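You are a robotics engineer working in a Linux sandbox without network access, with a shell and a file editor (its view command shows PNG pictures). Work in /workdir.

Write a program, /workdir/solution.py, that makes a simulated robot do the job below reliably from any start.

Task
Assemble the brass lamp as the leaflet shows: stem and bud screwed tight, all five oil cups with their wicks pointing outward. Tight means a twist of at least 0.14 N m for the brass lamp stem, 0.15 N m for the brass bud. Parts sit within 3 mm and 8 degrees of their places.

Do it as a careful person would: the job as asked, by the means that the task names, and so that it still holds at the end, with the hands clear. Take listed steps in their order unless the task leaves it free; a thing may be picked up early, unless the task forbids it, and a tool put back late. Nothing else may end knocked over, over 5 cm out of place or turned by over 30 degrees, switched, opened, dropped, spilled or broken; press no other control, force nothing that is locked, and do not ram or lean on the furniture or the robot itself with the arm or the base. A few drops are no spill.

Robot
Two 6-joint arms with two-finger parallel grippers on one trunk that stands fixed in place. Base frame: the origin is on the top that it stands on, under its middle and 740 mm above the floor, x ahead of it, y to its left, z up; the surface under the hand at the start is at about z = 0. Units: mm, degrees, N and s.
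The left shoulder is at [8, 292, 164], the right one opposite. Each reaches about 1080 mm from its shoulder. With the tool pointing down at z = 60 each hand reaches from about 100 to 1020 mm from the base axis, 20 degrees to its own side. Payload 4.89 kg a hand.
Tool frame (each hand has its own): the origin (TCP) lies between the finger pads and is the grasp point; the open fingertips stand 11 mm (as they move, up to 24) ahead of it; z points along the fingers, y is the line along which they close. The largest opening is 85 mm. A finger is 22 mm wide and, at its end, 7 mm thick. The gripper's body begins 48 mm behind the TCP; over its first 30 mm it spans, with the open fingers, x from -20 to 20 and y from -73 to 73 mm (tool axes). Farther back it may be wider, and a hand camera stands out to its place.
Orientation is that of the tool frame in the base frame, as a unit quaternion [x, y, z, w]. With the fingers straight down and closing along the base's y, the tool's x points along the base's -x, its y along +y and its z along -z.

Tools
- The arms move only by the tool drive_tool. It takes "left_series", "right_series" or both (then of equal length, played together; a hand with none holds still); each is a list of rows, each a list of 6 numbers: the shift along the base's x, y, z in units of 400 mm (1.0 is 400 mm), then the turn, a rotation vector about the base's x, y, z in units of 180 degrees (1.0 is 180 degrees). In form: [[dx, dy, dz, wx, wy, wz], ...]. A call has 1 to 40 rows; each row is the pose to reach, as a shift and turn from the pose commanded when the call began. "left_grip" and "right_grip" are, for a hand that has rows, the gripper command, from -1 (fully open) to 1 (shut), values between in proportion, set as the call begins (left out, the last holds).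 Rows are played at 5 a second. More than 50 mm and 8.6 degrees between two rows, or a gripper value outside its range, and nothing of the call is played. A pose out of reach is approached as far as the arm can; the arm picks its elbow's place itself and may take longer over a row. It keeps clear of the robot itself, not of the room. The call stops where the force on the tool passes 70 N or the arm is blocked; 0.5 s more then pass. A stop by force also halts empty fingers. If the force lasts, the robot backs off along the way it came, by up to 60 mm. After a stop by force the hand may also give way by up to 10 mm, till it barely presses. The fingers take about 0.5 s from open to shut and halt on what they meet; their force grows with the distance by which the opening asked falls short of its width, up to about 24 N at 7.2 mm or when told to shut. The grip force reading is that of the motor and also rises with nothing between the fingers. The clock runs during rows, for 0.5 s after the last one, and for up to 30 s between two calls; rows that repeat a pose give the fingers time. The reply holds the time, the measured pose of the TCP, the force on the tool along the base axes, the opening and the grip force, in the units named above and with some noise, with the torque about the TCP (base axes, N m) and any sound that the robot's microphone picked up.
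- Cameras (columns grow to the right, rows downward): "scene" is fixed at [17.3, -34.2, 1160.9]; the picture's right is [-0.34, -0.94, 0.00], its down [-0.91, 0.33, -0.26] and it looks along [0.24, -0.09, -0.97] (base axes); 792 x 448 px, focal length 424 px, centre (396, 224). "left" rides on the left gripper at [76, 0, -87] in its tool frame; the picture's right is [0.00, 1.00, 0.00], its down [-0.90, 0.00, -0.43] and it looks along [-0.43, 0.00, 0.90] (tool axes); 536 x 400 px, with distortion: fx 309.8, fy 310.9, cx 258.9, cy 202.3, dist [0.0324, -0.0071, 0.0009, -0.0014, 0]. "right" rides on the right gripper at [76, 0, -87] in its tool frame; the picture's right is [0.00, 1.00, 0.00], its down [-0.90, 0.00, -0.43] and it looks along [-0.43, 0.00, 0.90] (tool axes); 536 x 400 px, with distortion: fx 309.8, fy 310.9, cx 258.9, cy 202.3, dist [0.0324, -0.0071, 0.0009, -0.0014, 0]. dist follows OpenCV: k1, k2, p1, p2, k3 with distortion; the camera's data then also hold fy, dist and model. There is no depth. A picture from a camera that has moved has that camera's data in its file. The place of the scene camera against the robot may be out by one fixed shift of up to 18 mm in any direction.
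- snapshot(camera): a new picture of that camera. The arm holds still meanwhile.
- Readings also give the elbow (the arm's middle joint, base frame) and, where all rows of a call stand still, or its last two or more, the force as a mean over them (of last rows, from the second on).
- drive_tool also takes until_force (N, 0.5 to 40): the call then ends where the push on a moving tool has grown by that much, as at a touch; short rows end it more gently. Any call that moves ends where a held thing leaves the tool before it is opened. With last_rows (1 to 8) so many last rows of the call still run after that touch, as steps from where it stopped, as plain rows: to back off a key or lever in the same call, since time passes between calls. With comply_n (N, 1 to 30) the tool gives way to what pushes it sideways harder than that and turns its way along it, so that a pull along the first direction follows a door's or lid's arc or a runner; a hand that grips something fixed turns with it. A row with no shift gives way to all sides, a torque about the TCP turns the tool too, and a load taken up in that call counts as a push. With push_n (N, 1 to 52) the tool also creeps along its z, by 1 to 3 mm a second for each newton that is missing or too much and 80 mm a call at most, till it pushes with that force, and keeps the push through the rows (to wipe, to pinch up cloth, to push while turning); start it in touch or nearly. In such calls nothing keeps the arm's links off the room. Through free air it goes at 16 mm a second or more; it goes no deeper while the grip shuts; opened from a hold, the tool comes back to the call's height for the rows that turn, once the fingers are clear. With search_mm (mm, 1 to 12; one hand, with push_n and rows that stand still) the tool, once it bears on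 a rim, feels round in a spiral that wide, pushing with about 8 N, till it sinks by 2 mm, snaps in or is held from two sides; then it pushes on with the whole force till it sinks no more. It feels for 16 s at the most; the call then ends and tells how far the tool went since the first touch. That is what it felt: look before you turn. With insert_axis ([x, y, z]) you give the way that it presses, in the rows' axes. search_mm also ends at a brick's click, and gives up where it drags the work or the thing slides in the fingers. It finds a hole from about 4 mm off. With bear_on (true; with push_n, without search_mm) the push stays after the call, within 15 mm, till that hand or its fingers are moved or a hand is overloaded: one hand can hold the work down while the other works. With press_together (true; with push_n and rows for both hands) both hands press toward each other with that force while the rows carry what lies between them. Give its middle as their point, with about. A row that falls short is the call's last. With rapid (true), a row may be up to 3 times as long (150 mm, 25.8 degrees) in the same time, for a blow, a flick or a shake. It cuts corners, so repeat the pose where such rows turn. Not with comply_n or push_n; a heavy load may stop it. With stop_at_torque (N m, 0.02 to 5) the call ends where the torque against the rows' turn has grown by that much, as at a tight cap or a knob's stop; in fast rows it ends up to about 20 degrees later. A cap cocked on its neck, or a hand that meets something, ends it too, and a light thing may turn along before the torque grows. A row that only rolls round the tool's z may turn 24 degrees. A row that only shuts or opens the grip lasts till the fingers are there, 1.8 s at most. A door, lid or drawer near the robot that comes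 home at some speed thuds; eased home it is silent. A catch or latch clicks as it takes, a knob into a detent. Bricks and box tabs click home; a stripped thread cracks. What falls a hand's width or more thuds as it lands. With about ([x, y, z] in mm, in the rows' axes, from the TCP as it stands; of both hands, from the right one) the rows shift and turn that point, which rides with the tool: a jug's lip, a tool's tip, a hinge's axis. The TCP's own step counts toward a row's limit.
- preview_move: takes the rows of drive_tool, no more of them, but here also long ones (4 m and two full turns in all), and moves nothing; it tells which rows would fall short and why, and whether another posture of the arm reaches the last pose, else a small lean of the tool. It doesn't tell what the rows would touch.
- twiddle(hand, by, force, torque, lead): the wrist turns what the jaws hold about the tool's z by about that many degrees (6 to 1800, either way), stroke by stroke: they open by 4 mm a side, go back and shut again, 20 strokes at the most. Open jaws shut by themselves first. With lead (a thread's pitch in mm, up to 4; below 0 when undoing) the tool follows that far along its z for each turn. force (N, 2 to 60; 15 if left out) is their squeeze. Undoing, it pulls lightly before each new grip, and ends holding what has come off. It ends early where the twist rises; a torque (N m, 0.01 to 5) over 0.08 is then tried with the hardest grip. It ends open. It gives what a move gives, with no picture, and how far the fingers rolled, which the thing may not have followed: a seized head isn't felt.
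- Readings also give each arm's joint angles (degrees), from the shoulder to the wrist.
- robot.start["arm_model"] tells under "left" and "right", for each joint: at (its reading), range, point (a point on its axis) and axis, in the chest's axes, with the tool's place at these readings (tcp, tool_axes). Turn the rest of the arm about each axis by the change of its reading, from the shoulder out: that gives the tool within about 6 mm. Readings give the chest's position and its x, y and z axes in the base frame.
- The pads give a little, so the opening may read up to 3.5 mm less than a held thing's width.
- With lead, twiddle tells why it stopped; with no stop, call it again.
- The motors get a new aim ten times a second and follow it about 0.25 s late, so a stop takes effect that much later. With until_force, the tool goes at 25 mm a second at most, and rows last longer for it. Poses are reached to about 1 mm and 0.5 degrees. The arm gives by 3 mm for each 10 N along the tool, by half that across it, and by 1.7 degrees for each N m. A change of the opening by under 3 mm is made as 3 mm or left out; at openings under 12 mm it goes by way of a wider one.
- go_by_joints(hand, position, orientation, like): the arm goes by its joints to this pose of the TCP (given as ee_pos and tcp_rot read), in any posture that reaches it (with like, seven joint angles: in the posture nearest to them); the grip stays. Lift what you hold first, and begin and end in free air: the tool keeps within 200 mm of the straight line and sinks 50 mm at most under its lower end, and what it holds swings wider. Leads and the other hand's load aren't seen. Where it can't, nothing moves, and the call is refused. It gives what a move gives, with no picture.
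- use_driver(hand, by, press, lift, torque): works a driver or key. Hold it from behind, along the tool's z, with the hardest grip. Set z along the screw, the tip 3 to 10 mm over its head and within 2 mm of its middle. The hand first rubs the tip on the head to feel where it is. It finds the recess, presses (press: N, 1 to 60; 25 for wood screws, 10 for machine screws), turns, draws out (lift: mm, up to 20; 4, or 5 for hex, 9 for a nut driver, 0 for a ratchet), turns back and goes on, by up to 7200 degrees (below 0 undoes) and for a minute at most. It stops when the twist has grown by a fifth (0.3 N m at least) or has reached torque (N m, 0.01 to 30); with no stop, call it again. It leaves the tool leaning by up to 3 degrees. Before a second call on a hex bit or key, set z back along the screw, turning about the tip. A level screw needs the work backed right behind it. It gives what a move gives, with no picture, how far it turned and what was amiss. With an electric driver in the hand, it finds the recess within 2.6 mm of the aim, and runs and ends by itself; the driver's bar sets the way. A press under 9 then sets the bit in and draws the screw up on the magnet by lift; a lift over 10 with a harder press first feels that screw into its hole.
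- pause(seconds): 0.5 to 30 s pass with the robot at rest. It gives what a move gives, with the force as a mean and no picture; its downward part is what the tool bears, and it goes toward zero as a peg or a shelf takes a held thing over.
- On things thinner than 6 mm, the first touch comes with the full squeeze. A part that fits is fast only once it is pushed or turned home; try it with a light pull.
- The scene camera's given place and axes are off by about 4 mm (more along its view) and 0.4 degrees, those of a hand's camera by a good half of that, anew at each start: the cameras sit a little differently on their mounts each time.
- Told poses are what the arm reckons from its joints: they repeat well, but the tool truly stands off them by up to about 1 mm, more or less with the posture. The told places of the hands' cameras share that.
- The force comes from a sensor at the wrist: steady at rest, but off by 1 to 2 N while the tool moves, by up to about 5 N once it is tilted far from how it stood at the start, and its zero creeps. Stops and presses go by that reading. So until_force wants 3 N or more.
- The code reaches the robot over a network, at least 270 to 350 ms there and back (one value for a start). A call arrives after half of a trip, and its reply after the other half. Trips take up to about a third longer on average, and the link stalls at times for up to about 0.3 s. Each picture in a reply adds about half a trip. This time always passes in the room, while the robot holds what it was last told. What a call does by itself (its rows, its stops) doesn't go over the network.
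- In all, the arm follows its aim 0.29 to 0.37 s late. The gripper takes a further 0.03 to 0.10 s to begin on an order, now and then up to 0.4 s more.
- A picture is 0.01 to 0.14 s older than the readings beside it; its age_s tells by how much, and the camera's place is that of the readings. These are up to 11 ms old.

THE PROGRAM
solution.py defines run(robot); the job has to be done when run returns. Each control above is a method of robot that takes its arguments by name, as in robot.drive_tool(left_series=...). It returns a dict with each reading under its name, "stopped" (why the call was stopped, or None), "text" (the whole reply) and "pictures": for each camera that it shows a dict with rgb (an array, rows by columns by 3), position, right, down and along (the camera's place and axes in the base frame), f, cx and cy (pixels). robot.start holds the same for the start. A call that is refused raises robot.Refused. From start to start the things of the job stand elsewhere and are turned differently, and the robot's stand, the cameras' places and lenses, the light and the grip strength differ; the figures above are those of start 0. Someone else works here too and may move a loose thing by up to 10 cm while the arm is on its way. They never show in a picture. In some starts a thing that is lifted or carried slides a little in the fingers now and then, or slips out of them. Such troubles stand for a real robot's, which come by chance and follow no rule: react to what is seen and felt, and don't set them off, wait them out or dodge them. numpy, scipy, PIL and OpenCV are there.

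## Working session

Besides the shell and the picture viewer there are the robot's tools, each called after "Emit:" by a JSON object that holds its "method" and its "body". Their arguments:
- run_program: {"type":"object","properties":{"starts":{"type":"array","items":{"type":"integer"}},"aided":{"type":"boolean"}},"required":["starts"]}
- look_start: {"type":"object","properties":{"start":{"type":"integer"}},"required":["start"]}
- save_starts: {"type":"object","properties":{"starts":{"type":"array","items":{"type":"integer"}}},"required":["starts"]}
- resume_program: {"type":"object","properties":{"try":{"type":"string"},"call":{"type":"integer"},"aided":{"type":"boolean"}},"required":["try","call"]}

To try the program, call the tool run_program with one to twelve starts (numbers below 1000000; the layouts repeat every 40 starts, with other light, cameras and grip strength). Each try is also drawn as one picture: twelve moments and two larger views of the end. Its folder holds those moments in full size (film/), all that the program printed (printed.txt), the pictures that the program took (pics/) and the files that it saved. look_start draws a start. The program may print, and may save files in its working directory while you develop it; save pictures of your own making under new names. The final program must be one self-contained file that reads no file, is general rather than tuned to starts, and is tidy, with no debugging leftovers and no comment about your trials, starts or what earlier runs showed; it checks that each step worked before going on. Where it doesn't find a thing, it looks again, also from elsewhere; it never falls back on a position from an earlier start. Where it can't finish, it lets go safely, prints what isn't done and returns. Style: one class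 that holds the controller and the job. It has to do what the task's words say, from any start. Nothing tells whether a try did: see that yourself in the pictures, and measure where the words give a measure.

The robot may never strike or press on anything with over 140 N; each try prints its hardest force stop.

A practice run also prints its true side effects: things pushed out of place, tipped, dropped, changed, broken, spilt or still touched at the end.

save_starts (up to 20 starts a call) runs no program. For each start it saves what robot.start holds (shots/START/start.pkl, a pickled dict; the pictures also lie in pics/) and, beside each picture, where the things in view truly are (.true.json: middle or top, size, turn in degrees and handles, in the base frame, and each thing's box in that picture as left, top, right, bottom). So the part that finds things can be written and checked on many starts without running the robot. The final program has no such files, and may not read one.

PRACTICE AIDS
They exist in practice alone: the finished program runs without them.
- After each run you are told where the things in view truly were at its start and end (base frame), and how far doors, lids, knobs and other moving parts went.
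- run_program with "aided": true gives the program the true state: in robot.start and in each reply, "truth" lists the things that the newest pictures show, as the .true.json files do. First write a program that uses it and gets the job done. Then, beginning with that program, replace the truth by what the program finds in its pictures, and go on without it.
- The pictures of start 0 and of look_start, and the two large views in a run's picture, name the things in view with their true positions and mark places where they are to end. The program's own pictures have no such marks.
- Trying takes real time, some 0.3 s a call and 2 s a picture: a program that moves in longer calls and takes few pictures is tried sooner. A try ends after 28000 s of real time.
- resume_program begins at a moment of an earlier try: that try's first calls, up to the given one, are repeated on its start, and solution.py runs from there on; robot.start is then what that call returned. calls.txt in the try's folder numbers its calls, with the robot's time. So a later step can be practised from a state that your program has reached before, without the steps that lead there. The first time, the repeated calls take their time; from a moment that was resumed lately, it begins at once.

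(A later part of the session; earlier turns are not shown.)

View /tmp/s1.png

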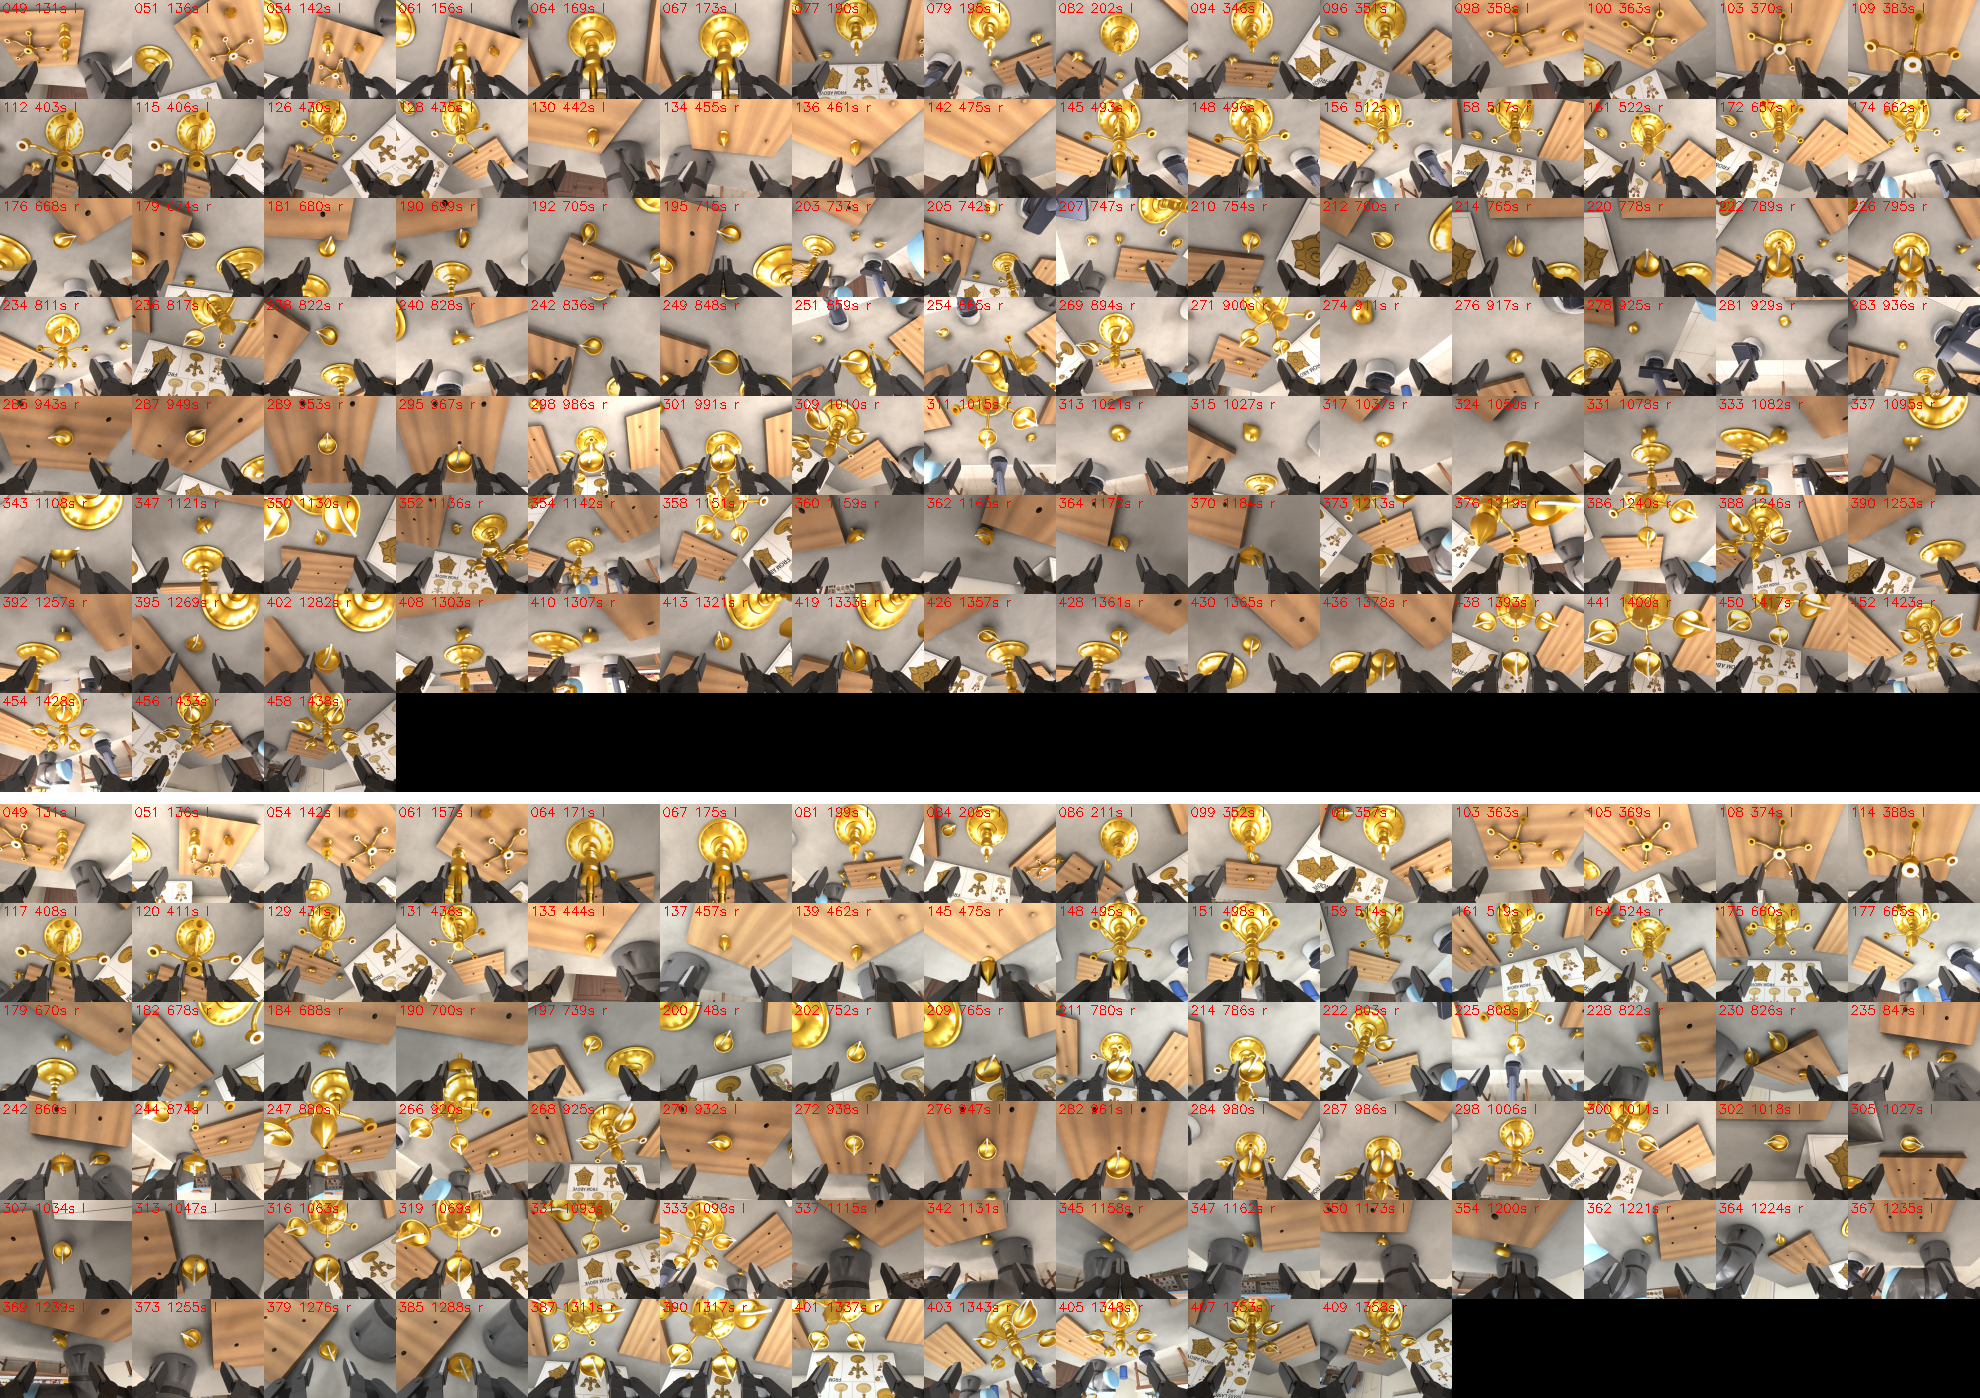

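View /tmp/s3.png

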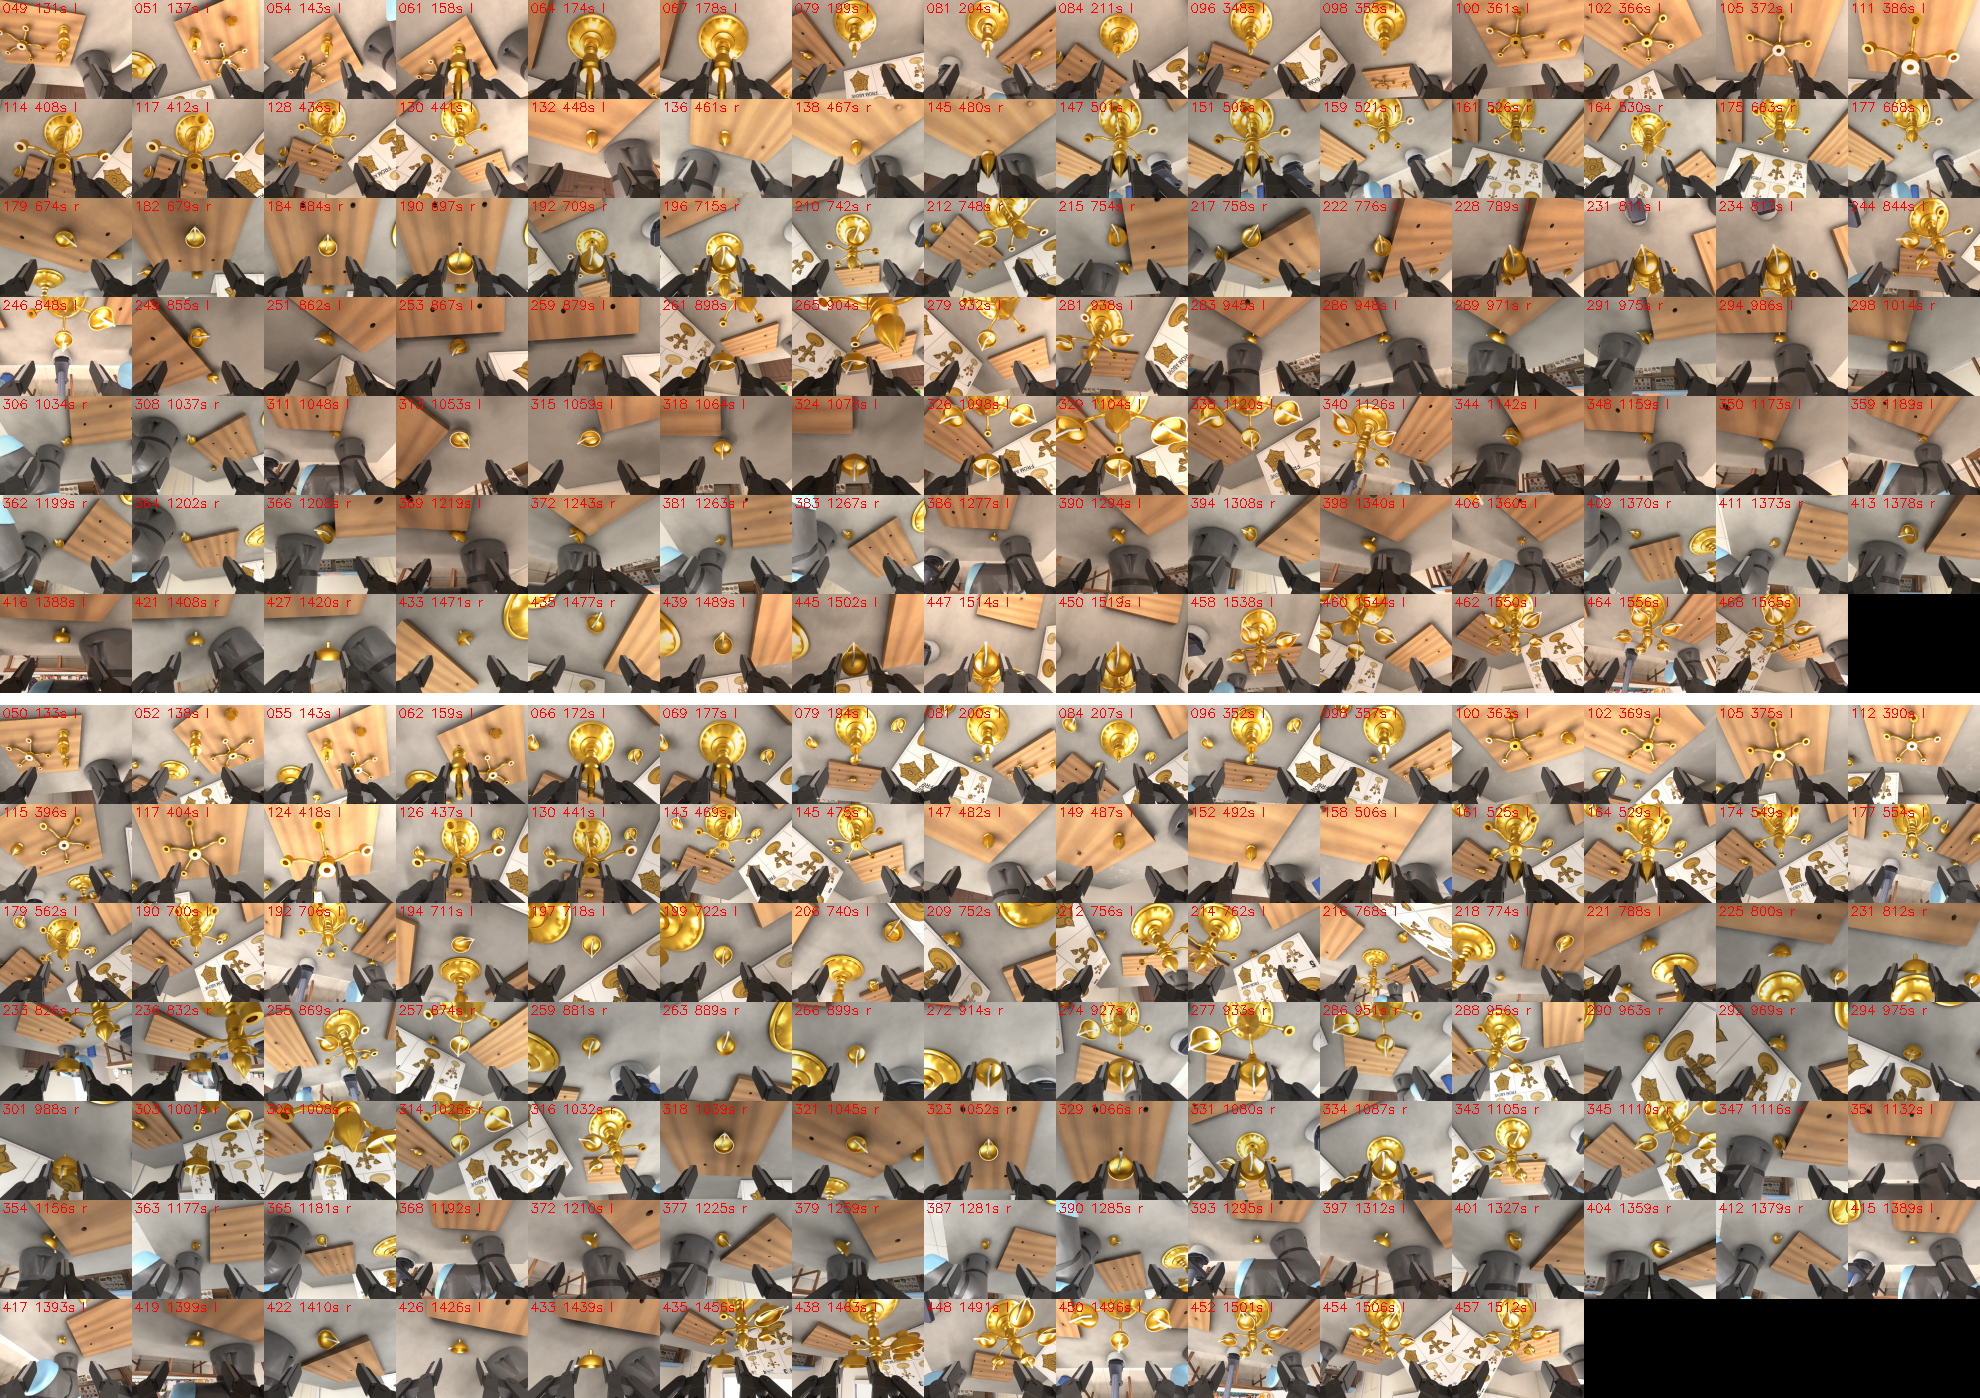

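View /tmp/s2.png

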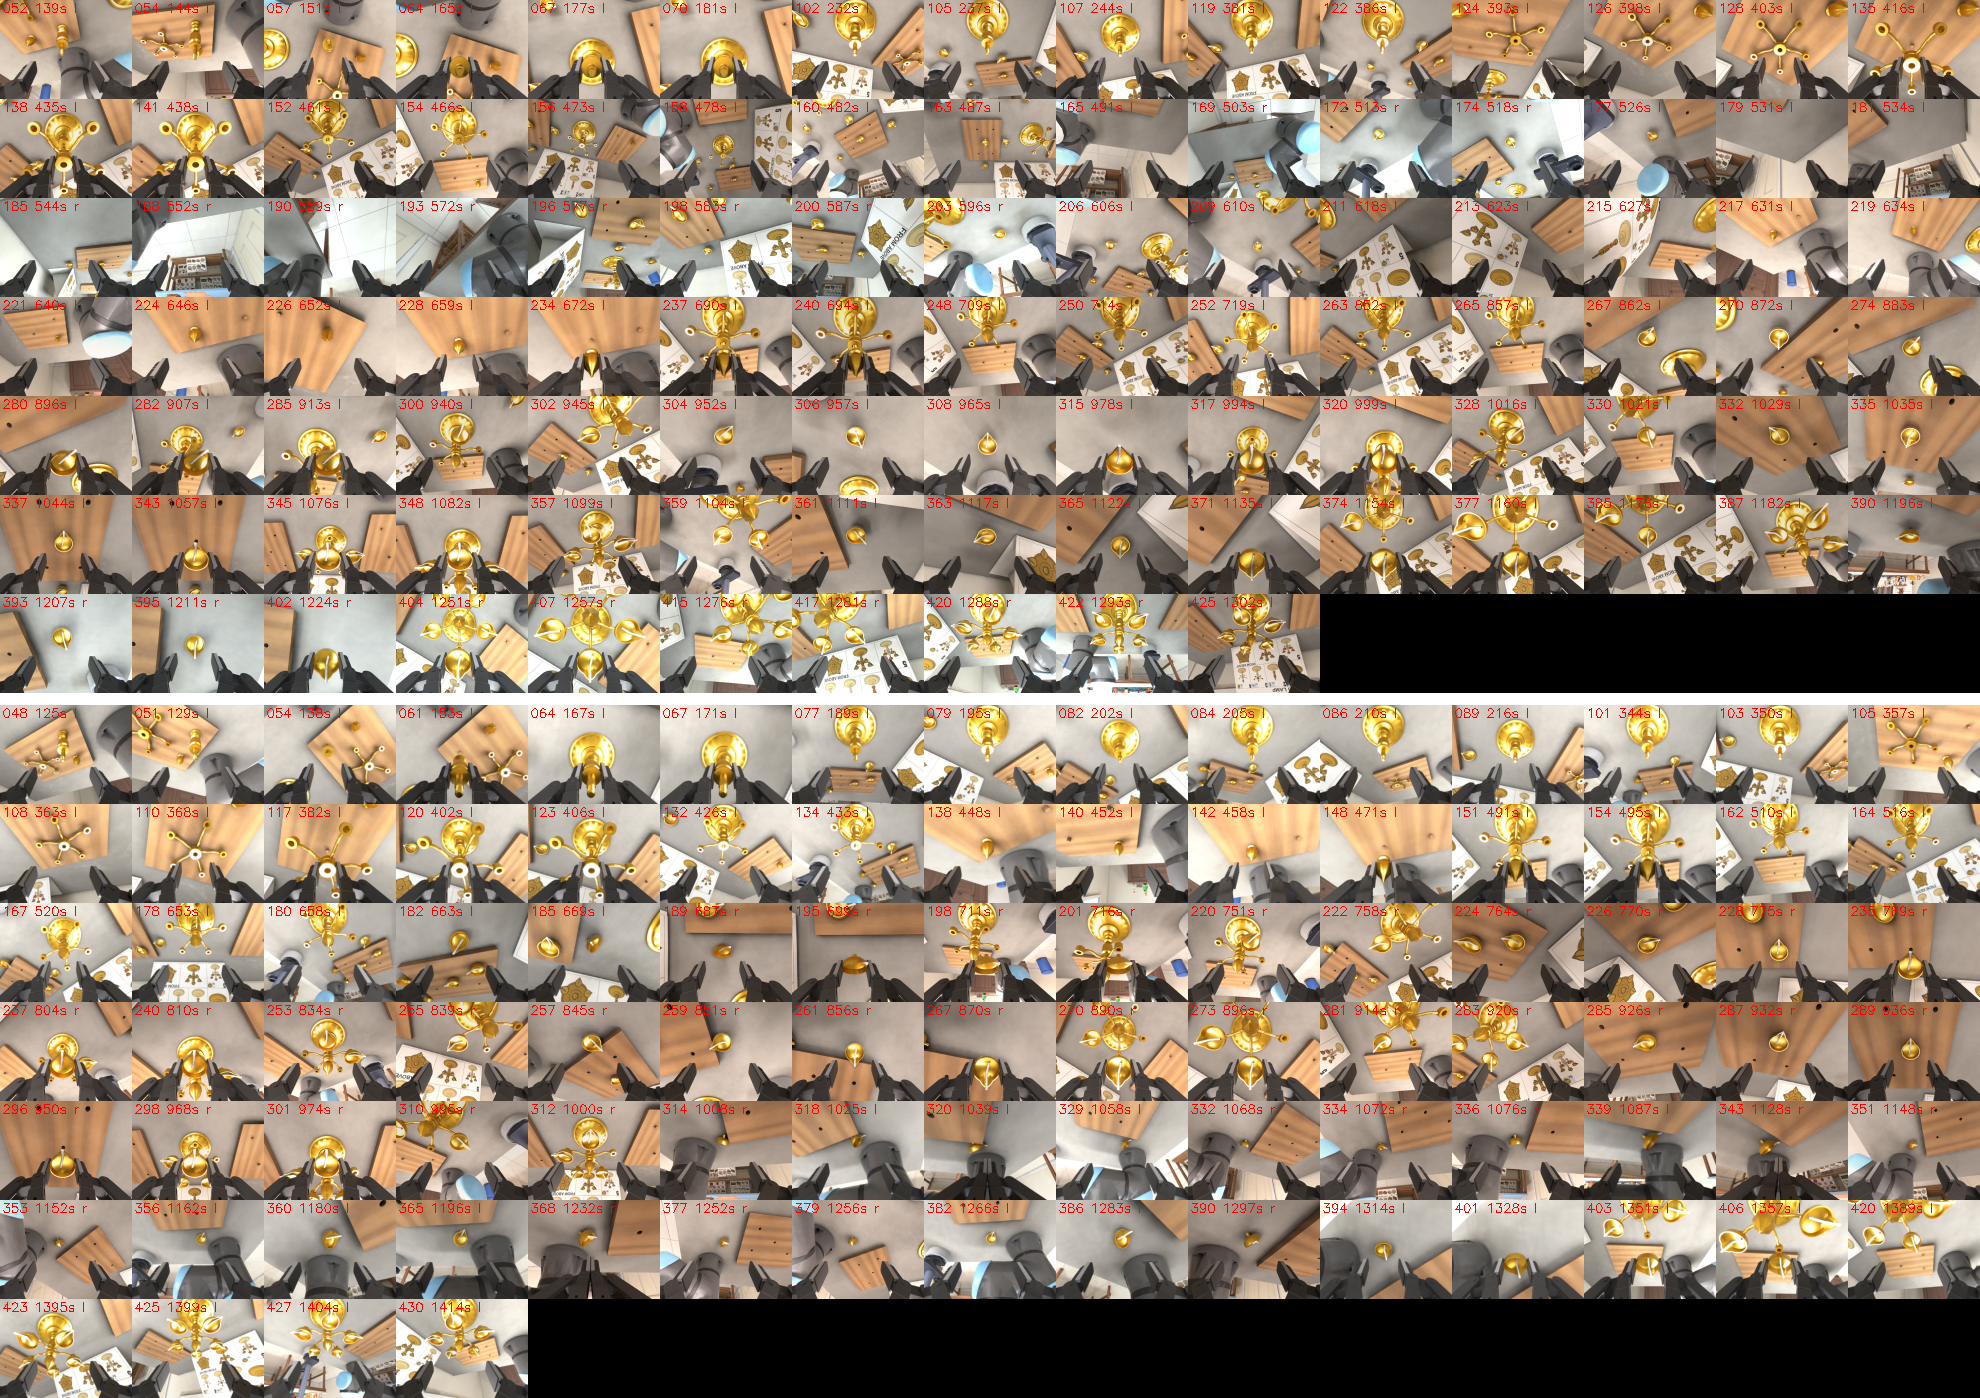

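Emit:
{"method": "run_program", "body": {"starts": [227,228,229,230,231,232,233]}}

```text
start 227: the program ran to its end; ended at 1091 s after 302 calls; force stops 0; side effects: none; picture: runs/041_start227/film.png
truly, at the start (base frame, mm): brass lamp foot middle [288.0, -32.0, 24.0], turned -89.0 degrees; five-armed brass bracket middle [354.0, 278.0, 33.0], turned -93.0 degrees; brass oil cup middle [420.0, -91.0, 15.0], turned 24.0 degrees; brass oil cup middle [512.0, -378.0, 15.0], turned 50.0 degrees; brass oil cup middle [326.0, -295.0, 24.0], turned -90.0 degrees; brass oil cup middle [424.0, -163.0, 9.0], turned -135.0 degrees; brass oil cup middle [129.0, -221.0, 15.0], turned -131.0 degrees; brass lamp stem middle [227.0, 215.0, 80.0], turned -93.0 degrees; brass bud middle [232.0, 324.0, 42.0], turned -93.0 degrees; brass lamp leaflet middle [612.0, -14.0, 133.0], turned -90.0 degrees; oil cup board middle [330.0, -315.0, 10.0], turned -90.0 degrees; stem board middle [315.0, 280.0, 16.0], turned -93.0 degrees
truly, at the end (base frame, mm): brass lamp foot middle [287.0, -31.0, 24.0], turned -91.0 degrees; five-armed brass bracket middle [286.0, -25.0, 134.0], turned -162.0 degrees; brass oil cup middle [346.0, -73.0, 145.0], turned 54.0 degrees; brass oil cup middle [214.0, -30.0, 145.0], turned -91.0 degrees; brass oil cup middle [265.0, -100.0, 145.0], turned -18.0 degrees; brass oil cup middle [265.0, 39.0, 145.0], turned -163.0 degrees; brass oil cup middle [346.0, 13.0, 145.0], turned 127.0 degrees; brass lamp stem middle [287.0, -31.0, 96.0], turned -125.0 degrees; brass bud middle [287.0, -31.0, 169.0], turned 92.0 degrees
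The lamp is assembled.

start 228: the program ran to its end; ended at 1284 s after 369 calls; force stops 0; side effects: none; picture: runs/041_start228/film.png
truly, at the start (base frame, mm): brass lamp foot middle [324.0, -155.0, 24.0], turned -111.0 degrees; five-armed brass bracket middle [364.0, 160.0, 33.0], turned -90.0 degrees; brass oil cup middle [32.0, -189.0, 15.0], turned 156.0 degrees; brass oil cup middle [161.0, -518.0, 9.0], turned -79.0 degrees; brass oil cup middle [554.0, -423.0, 15.0], turned 15.0 degrees; brass oil cup middle [307.0, -560.0, 14.0], turned 131.0 degrees; brass lamp stem middle [240.0, 91.0, 80.0], turned -90.0 degrees; brass bud middle [240.0, 201.0, 42.0], turned -90.0 degrees; brass lamp leaflet middle [598.0, -136.0, 133.0], turned -89.0 degrees; stem board middle [325.0, 160.0, 16.0], turned -90.0 degrees
truly, at the end (base frame, mm): brass lamp foot middle [323.0, -154.0, 24.0], turned -112.0 degrees; five-armed brass bracket middle [317.0, -155.0, 134.0], turned -93.0 degrees; brass oil cup middle [297.0, -223.0, 145.0], turned -23.0 degrees; brass oil cup middle [383.0, -116.0, 145.0], turned 124.0 degrees; brass oil cup middle [304.0, -85.0, 145.0], turned -165.0 degrees; brass oil cup middle [379.0, -201.0, 145.0], turned 51.0 degrees; brass oil cup middle [251.0, -150.0, 145.0], turned -93.0 degrees; brass lamp stem middle [323.0, -154.0, 96.0], turned -94.0 degrees; brass bud middle [323.0, -154.0, 169.0], turned -162.0 degrees
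The lamp is assembled.

start 229: the program ran to its end; ended at 1516 s after 412 calls; force stops 0; side effects: none; picture: runs/041_start229/film.png
truly, at the start (base frame, mm): brass lamp foot middle [306.0, 30.0, 24.0], turned -104.0 degrees; five-armed brass bracket middle [349.0, 330.0, 33.0], turned -83.0 degrees; brass oil cup middle [214.0, -227.0, 24.0], turned -83.0 degrees; brass oil cup middle [625.0, -256.0, 15.0], turned -111.0 degrees; brass oil cup middle [305.0, -266.0, 24.0], turned -83.0 degrees; brass oil cup middle [95.0, -54.0, 15.0], turned 174.0 degrees; brass oil cup middle [419.0, -404.0, 11.0], turned 123.0 degrees; brass lamp stem middle [234.0, 246.0, 80.0], turned -83.0 degrees; brass bud middle [221.0, 356.0, 42.0], turned -83.0 degrees; brass lamp leaflet middle [600.0, 3.0, 133.0], turned -90.0 degrees; oil cup board middle [312.0, -285.0, 10.0], turned -83.0 degrees
truly, at the end (base frame, mm): brass lamp foot middle [304.0, 32.0, 24.0], turned -110.0 degrees; five-armed brass bracket middle [302.0, 39.0, 134.0], turned -164.0 degrees; brass oil cup middle [279.0, -36.0, 145.0], turned -20.0 degrees; brass oil cup middle [231.0, 35.0, 145.0], turned -92.0 degrees; brass oil cup middle [361.0, -12.0, 145.0], turned 52.0 degrees; brass oil cup middle [364.0, 73.0, 145.0], turned 124.0 degrees; brass oil cup middle [284.0, 103.0, 145.0], turned -167.0 degrees; brass lamp stem middle [304.0, 32.0, 96.0], turned -116.0 degrees; brass bud middle [304.0, 32.0, 169.0], turned -82.0 degrees
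The lamp is assembled.

start 230: the program ran to its end; ended at 1100 s after 296 calls; force stops 0; side effects: none; picture: runs/041_start230/film.png
truly, at the start (base frame, mm): brass lamp foot middle [307.0, 76.0, 24.0], turned -120.0 degrees; five-armed brass bracket middle [339.0, 398.0, 33.0], turned -82.0 degrees; brass oil cup middle [169.0, -118.0, 12.0], turned 19.0 degrees; brass oil cup middle [389.0, -62.0, 11.0], turned 102.0 degrees; brass oil cup middle [328.0, -185.0, 24.0], turned -89.0 degrees; brass oil cup middle [148.0, -14.0, 15.0], turned -145.0 degrees; brass oil cup middle [171.0, -205.0, 15.0], turned 92.0 degrees; brass lamp stem middle [225.0, 312.0, 80.0], turned -82.0 degrees; brass bud middle [210.0, 421.0, 42.0], turned -82.0 degrees; brass lamp leaflet middle [600.0, 51.0, 133.0], turned -92.0 degrees; oil cup board middle [333.0, -205.0, 10.0], turned -89.0 degrees; stem board middle [300.0, 393.0, 16.0], turned -82.0 degrees
truly, at the end (base frame, mm): brass lamp foot middle [305.0, 78.0, 24.0], turned -122.0 degrees; five-armed brass bracket middle [304.0, 83.0, 134.0], turned -163.0 degrees; brass oil cup middle [281.0, 9.0, 145.0], turned -19.0 degrees; brass oil cup middle [365.0, 119.0, 145.0], turned 125.0 degrees; brass oil cup middle [363.0, 33.0, 145.0], turned 52.0 degrees; brass oil cup middle [232.0, 79.0, 145.0], turned -91.0 degrees; brass oil cup middle [284.0, 147.0, 145.0], turned -163.0 degrees; brass lamp stem middle [305.0, 78.0, 96.0], turned -134.0 degrees; brass bud middle [305.0, 78.0, 169.0], turned -178.0 degrees
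The lamp is assembled.

start 231: the program ran to its end; ended at 1319 s after 372 calls; force stops 0; side effects: none; picture: runs/041_start231/film.png
truly, at the start (base frame, mm): brass lamp foot middle [285.0, 89.0, 24.0], turned -106.0 degrees; five-armed brass bracket middle [335.0, 390.0, 33.0], turned -86.0 degrees; brass oil cup middle [351.0, -45.0, 15.0], turned 103.0 degrees; brass oil cup middle [325.0, -195.0, 24.0], turned -90.0 degrees; brass oil cup middle [433.0, -12.0, 15.0], turned -124.0 degrees; brass oil cup middle [576.0, -198.0, 15.0], turned 148.0 degrees; brass lamp stem middle [216.0, 312.0, 80.0], turned -86.0 degrees; brass bud middle [208.0, 422.0, 42.0], turned -86.0 degrees; oil cup board middle [330.0, -215.0, 10.0], turned -90.0 degrees; brass lamp leaflet middle [587.0, 86.0, 133.0], turned -90.0 degrees
truly, at the end (base frame, mm): brass lamp foot middle [283.0, 91.0, 24.0], turned -107.0 degrees; five-armed brass bracket middle [281.0, 97.0, 134.0], turned -164.0 degrees; brass oil cup middle [342.0, 132.0, 145.0], turned 125.0 degrees; brass oil cup middle [263.0, 161.0, 145.0], turned -164.0 degrees; brass oil cup middle [257.0, 23.0, 145.0], turned -20.0 degrees; brass oil cup middle [210.0, 94.0, 145.0], turned -93.0 degrees; brass oil cup middle [340.0, 46.0, 145.0], turned 52.0 degrees; brass lamp stem middle [283.0, 91.0, 96.0], turned -117.0 degrees; brass bud middle [283.0, 91.0, 169.0], turned 76.0 degrees
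The lamp is assembled.

start 232: the program ran to its end; ended at 1880 s after 546 calls; force stops 0; side effects: none; picture: runs/041_start232/film.png
truly, at the start (base frame, mm): brass lamp foot middle [292.0, 87.0, 24.0], turned -92.0 degrees; five-armed brass bracket middle [368.0, 372.0, 33.0], turned -91.0 degrees; brass oil cup middle [357.0, -73.0, 9.0], turned 142.0 degrees; brass oil cup middle [325.0, -195.0, 24.0], turned -90.0 degrees; brass oil cup middle [92.0, 73.0, 15.0], turned 142.0 degrees; brass oil cup middle [496.0, -246.0, 9.0], turned 43.0 degrees; brass lamp stem middle [243.0, 303.0, 80.0], turned -91.0 degrees; brass bud middle [244.0, 413.0, 42.0], turned -91.0 degrees; oil cup board middle [330.0, -215.0, 10.0], turned -90.0 degrees; brass lamp leaflet middle [597.0, 61.0, 133.0], turned -93.0 degrees; stem board middle [329.0, 372.0, 16.0], turned -91.0 degrees
truly, at the end (base frame, mm): brass lamp foot middle [291.0, 87.0, 24.0], turned -93.0 degrees; five-armed brass bracket middle [289.0, 94.0, 134.0], turned -163.0 degrees; brass oil cup middle [350.0, 130.0, 145.0], turned 127.0 degrees; brass oil cup middle [348.0, 44.0, 145.0], turned 53.0 degrees; brass oil cup middle [218.0, 89.0, 145.0], turned -94.0 degrees; brass oil cup middle [268.0, 157.0, 145.0], turned -162.0 degrees; brass oil cup middle [268.0, 19.0, 145.0], turned -18.0 degrees; brass lamp stem middle [291.0, 87.0, 96.0], turned -124.0 degrees; brass bud middle [291.0, 87.0, 169.0], turned 162.0 degrees
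The lamp is assembled.

start 233: the program ran to its end; ended at 1258 s after 365 calls; force stops 0; side effects: none; picture: runs/041_start233/film.png
truly, at the start (base frame, mm): brass lamp foot middle [324.0, -19.0, 24.0], turned -101.0 degrees; five-armed brass bracket middle [349.0, 233.0, 33.0], turned -101.0 degrees; brass oil cup middle [162.0, -97.0, 15.0], turned -88.0 degrees; brass oil cup middle [423.0, -159.0, 15.0], turned -124.0 degrees; brass oil cup middle [326.0, -295.0, 24.0], turned -90.0 degrees; brass oil cup middle [493.0, -291.0, 14.0], turned -136.0 degrees; brass oil cup middle [303.0, -147.0, 15.0], turned 86.0 degrees; brass lamp stem middle [214.0, 188.0, 80.0], turned -101.0 degrees; brass bud middle [235.0, 296.0, 42.0], turned -101.0 degrees; brass lamp leaflet middle [610.0, -19.0, 133.0], turned -91.0 degrees; stem board middle [310.0, 240.0, 16.0], turned -101.0 degrees; oil cup board middle [330.0, -315.0, 10.0], turned -90.0 degrees
truly, at the end (base frame, mm): brass lamp foot middle [324.0, -18.0, 24.0], turned -113.0 degrees; five-armed brass bracket middle [322.0, -13.0, 134.0], turned -162.0 degrees; brass oil cup middle [252.0, -18.0, 145.0], turned -90.0 degrees; brass oil cup middle [302.0, 51.0, 145.0], turned -162.0 degrees; brass oil cup middle [300.0, -88.0, 145.0], turned -19.0 degrees; brass oil cup middle [381.0, -62.0, 145.0], turned 53.0 degrees; brass oil cup middle [383.0, 23.0, 145.0], turned 126.0 degrees; brass lamp stem middle [324.0, -18.0, 96.0], turned -94.0 degrees; brass bud middle [324.0, -18.0, 169.0], turned -150.0 degrees
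The lamp is assembled.
```

```bash
cd /workdir && md5sum solution.py /tmp/solution_040.py && wc -l solution.py && ls | head -50 && ls dev && sed -n 1,60p dev/ends.py
```

```text
c8b85a2f1ccbf18e25a3d3371523b424  solution.py
c8b85a2f1ccbf18e25a3d3371523b424  /tmp/solution_040.py
1695 solution.py
dev
ov.py
pics
runs
shots
solution.py
src
start0
an1.py
base.py
big.py
brief.py
brief.sh
build.py
bundle.py
c1.py
c2.py
c3.py
caltest.py
cams.pkl
chk.sh
data.py
e1.py
e2.py
e3.py
e4.py
e5.py
e6.py
ends.py
fake.py
footturn.py
geo.py
hard.py
inserts.py
kin.py
layouts.pkl
lib.py
lowtest.py
mont.py
moved.py
old_shapes.py
plain.py
plantest.py
presses.py
pushtest.py
resume.py
rims.py
sabotage.py
sheet.py
slips.py
src_v0
src_v1
src_v2
survtest.py
tight.py
trace.py
truth.py
w1.py
x1.py
import numpy as np
# start: foot xy, bracket turn, cups (x, y, turn); heights were 96/134/169/145 and stem, bud on the foot's axis in all
E={213:((295,-102),-163,[(353,-146,53),(222,-101,-91),(271,-171,-19),(353,-60,125),(273,-33,-162)]),
214:((276,-29),-90,[(255,39,-161),(335,-72,54),(254,-99,-18),(336,13,125),(203,-29,-91)]),
215:((289,-27),-89,[(267,-96,-18),(217,-28,-89),(348,-69,55),(347,17,127),(266,41,-160)]),
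216:((291,50),-167,[(352,87,122),(262,-17,-22),(218,56,-94),(345,2,49),(273,120,-166)]),
217:((280,-17),-164,[(256,-85,-19),(341,24,125),(260,52,-163),(208,-15,-91),(338,-61,53)]),
218:((326,-17),-160,[(305,-87,-16),(383,27,128),(253,-20,-89),(385,-59,54),(301,51,-158)]),
219:((287,205),-164,[(263,136,-21),(348,245,124),(215,208,-92),(345,160,53),(268,274,-164)]),
220:((272,81),-92,[(251,152,-164),(331,122,124),(199,84,-91),(329,37,52),(248,13,-22)]),
221:((313,7),-162,[(372,49,128),(290,75,-161),(290,-62,-18),(372,-36,54),(240,7,-91)]),
222:((267,-150),-91,[(326,-108,125),(246,-81,-163),(195,-148,-92),(243,-218,-20),(325,-193,53)]),
223:((320,77),-164,[(380,118,124),(300,147,-161),(248,80,-91),(296,10,-20),(378,33,50)]),
224:((310,-65),-91,[(369,-22,126),(368,-108,54),(287,-134,-18),(288,5,-163),(238,-64,-90)]),
225:((278,-9),-163,[(336,-52,57),(205,-7,-92),(254,-77,-19),(337,32,125),(257,61,-163)]),
226:((286,-23),-165,[(267,47,-165),(213,-19,-95),(260,-91,-21),(343,-69,52),(347,16,123)])}
for s,(f,b,cups) in E.items():
    D=[];A=[];K=set()
    for x,y,t in cups:
        k=round((np.degrees(np.arctan2(y-f[1],x-f[0]))-(b-90))/72); a=b-90+72*k; K.add(k%5)
        D.append(np.hypot(x-f[0]-72.5*np.cos(np.radians(a)),y-f[1]-72.5*np.sin(np.radians(a)))); A.append(abs((t-90-a+180)%360-180))
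    print(s,'sockets',len(K),'worst %.1f mm %d deg'%(max(D),max(A)))
```

```bash
cd /workdir && ls runs | tail -20 && cat dev/sheet.py && ls runs/041_start232 && cat runs/041_start232/printed.txt | tail -30
```

```text
039_start214
039_start215
039_start216
039_start217
039_start218
039_start219
040_start220
040_start221
040_start222
040_start223
040_start224
040_start225
040_start226
041_start227
041_start228
041_start229
041_start230
041_start231
041_start232
041_start233
import sys,glob,cv2,numpy as np
run=sys.argv[1]; a,b=int(sys.argv[2]),int(sys.argv[3]); w=int(sys.argv[4]) if len(sys.argv)>4 else 165
T=[float(l.split()[1]) for l in open(f'/workdir/runs/{run}/calls.txt') if 'snapshot' in l]
F=[f for f in sorted(glob.glob(f'/workdir/runs/{run}/pics/*.png'),key=lambda f:int(f.split('/')[-1].split('_')[0])) if '/000_' not in f]
ims=[]
for f,t in list(zip(F,T))[a:b]:
    im=cv2.resize(cv2.imread(f),(w,w*3//4),interpolation=cv2.INTER_AREA); n=f.split('/')[-1]
    cv2.putText(im,'%s %.0fs %s'%(n.split('_')[0],t,n.split('_')[1][0]),(2,12),0,0.42,(0,0,255),1); ims.append(im)
c=2000//w
while len(ims)%c: ims.append(0*ims[0])
cv2.imwrite(sys.argv[5] if len(sys.argv)>5 else '/tmp/sheet.png',np.vstack([np.hstack(ims[i:i+c]) for i in range(0,len(ims),c)]));print(len(F),len(T))
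calls.txt
film
film.png
pics
printed.txt
solution.py
The lamp is assembled.
```

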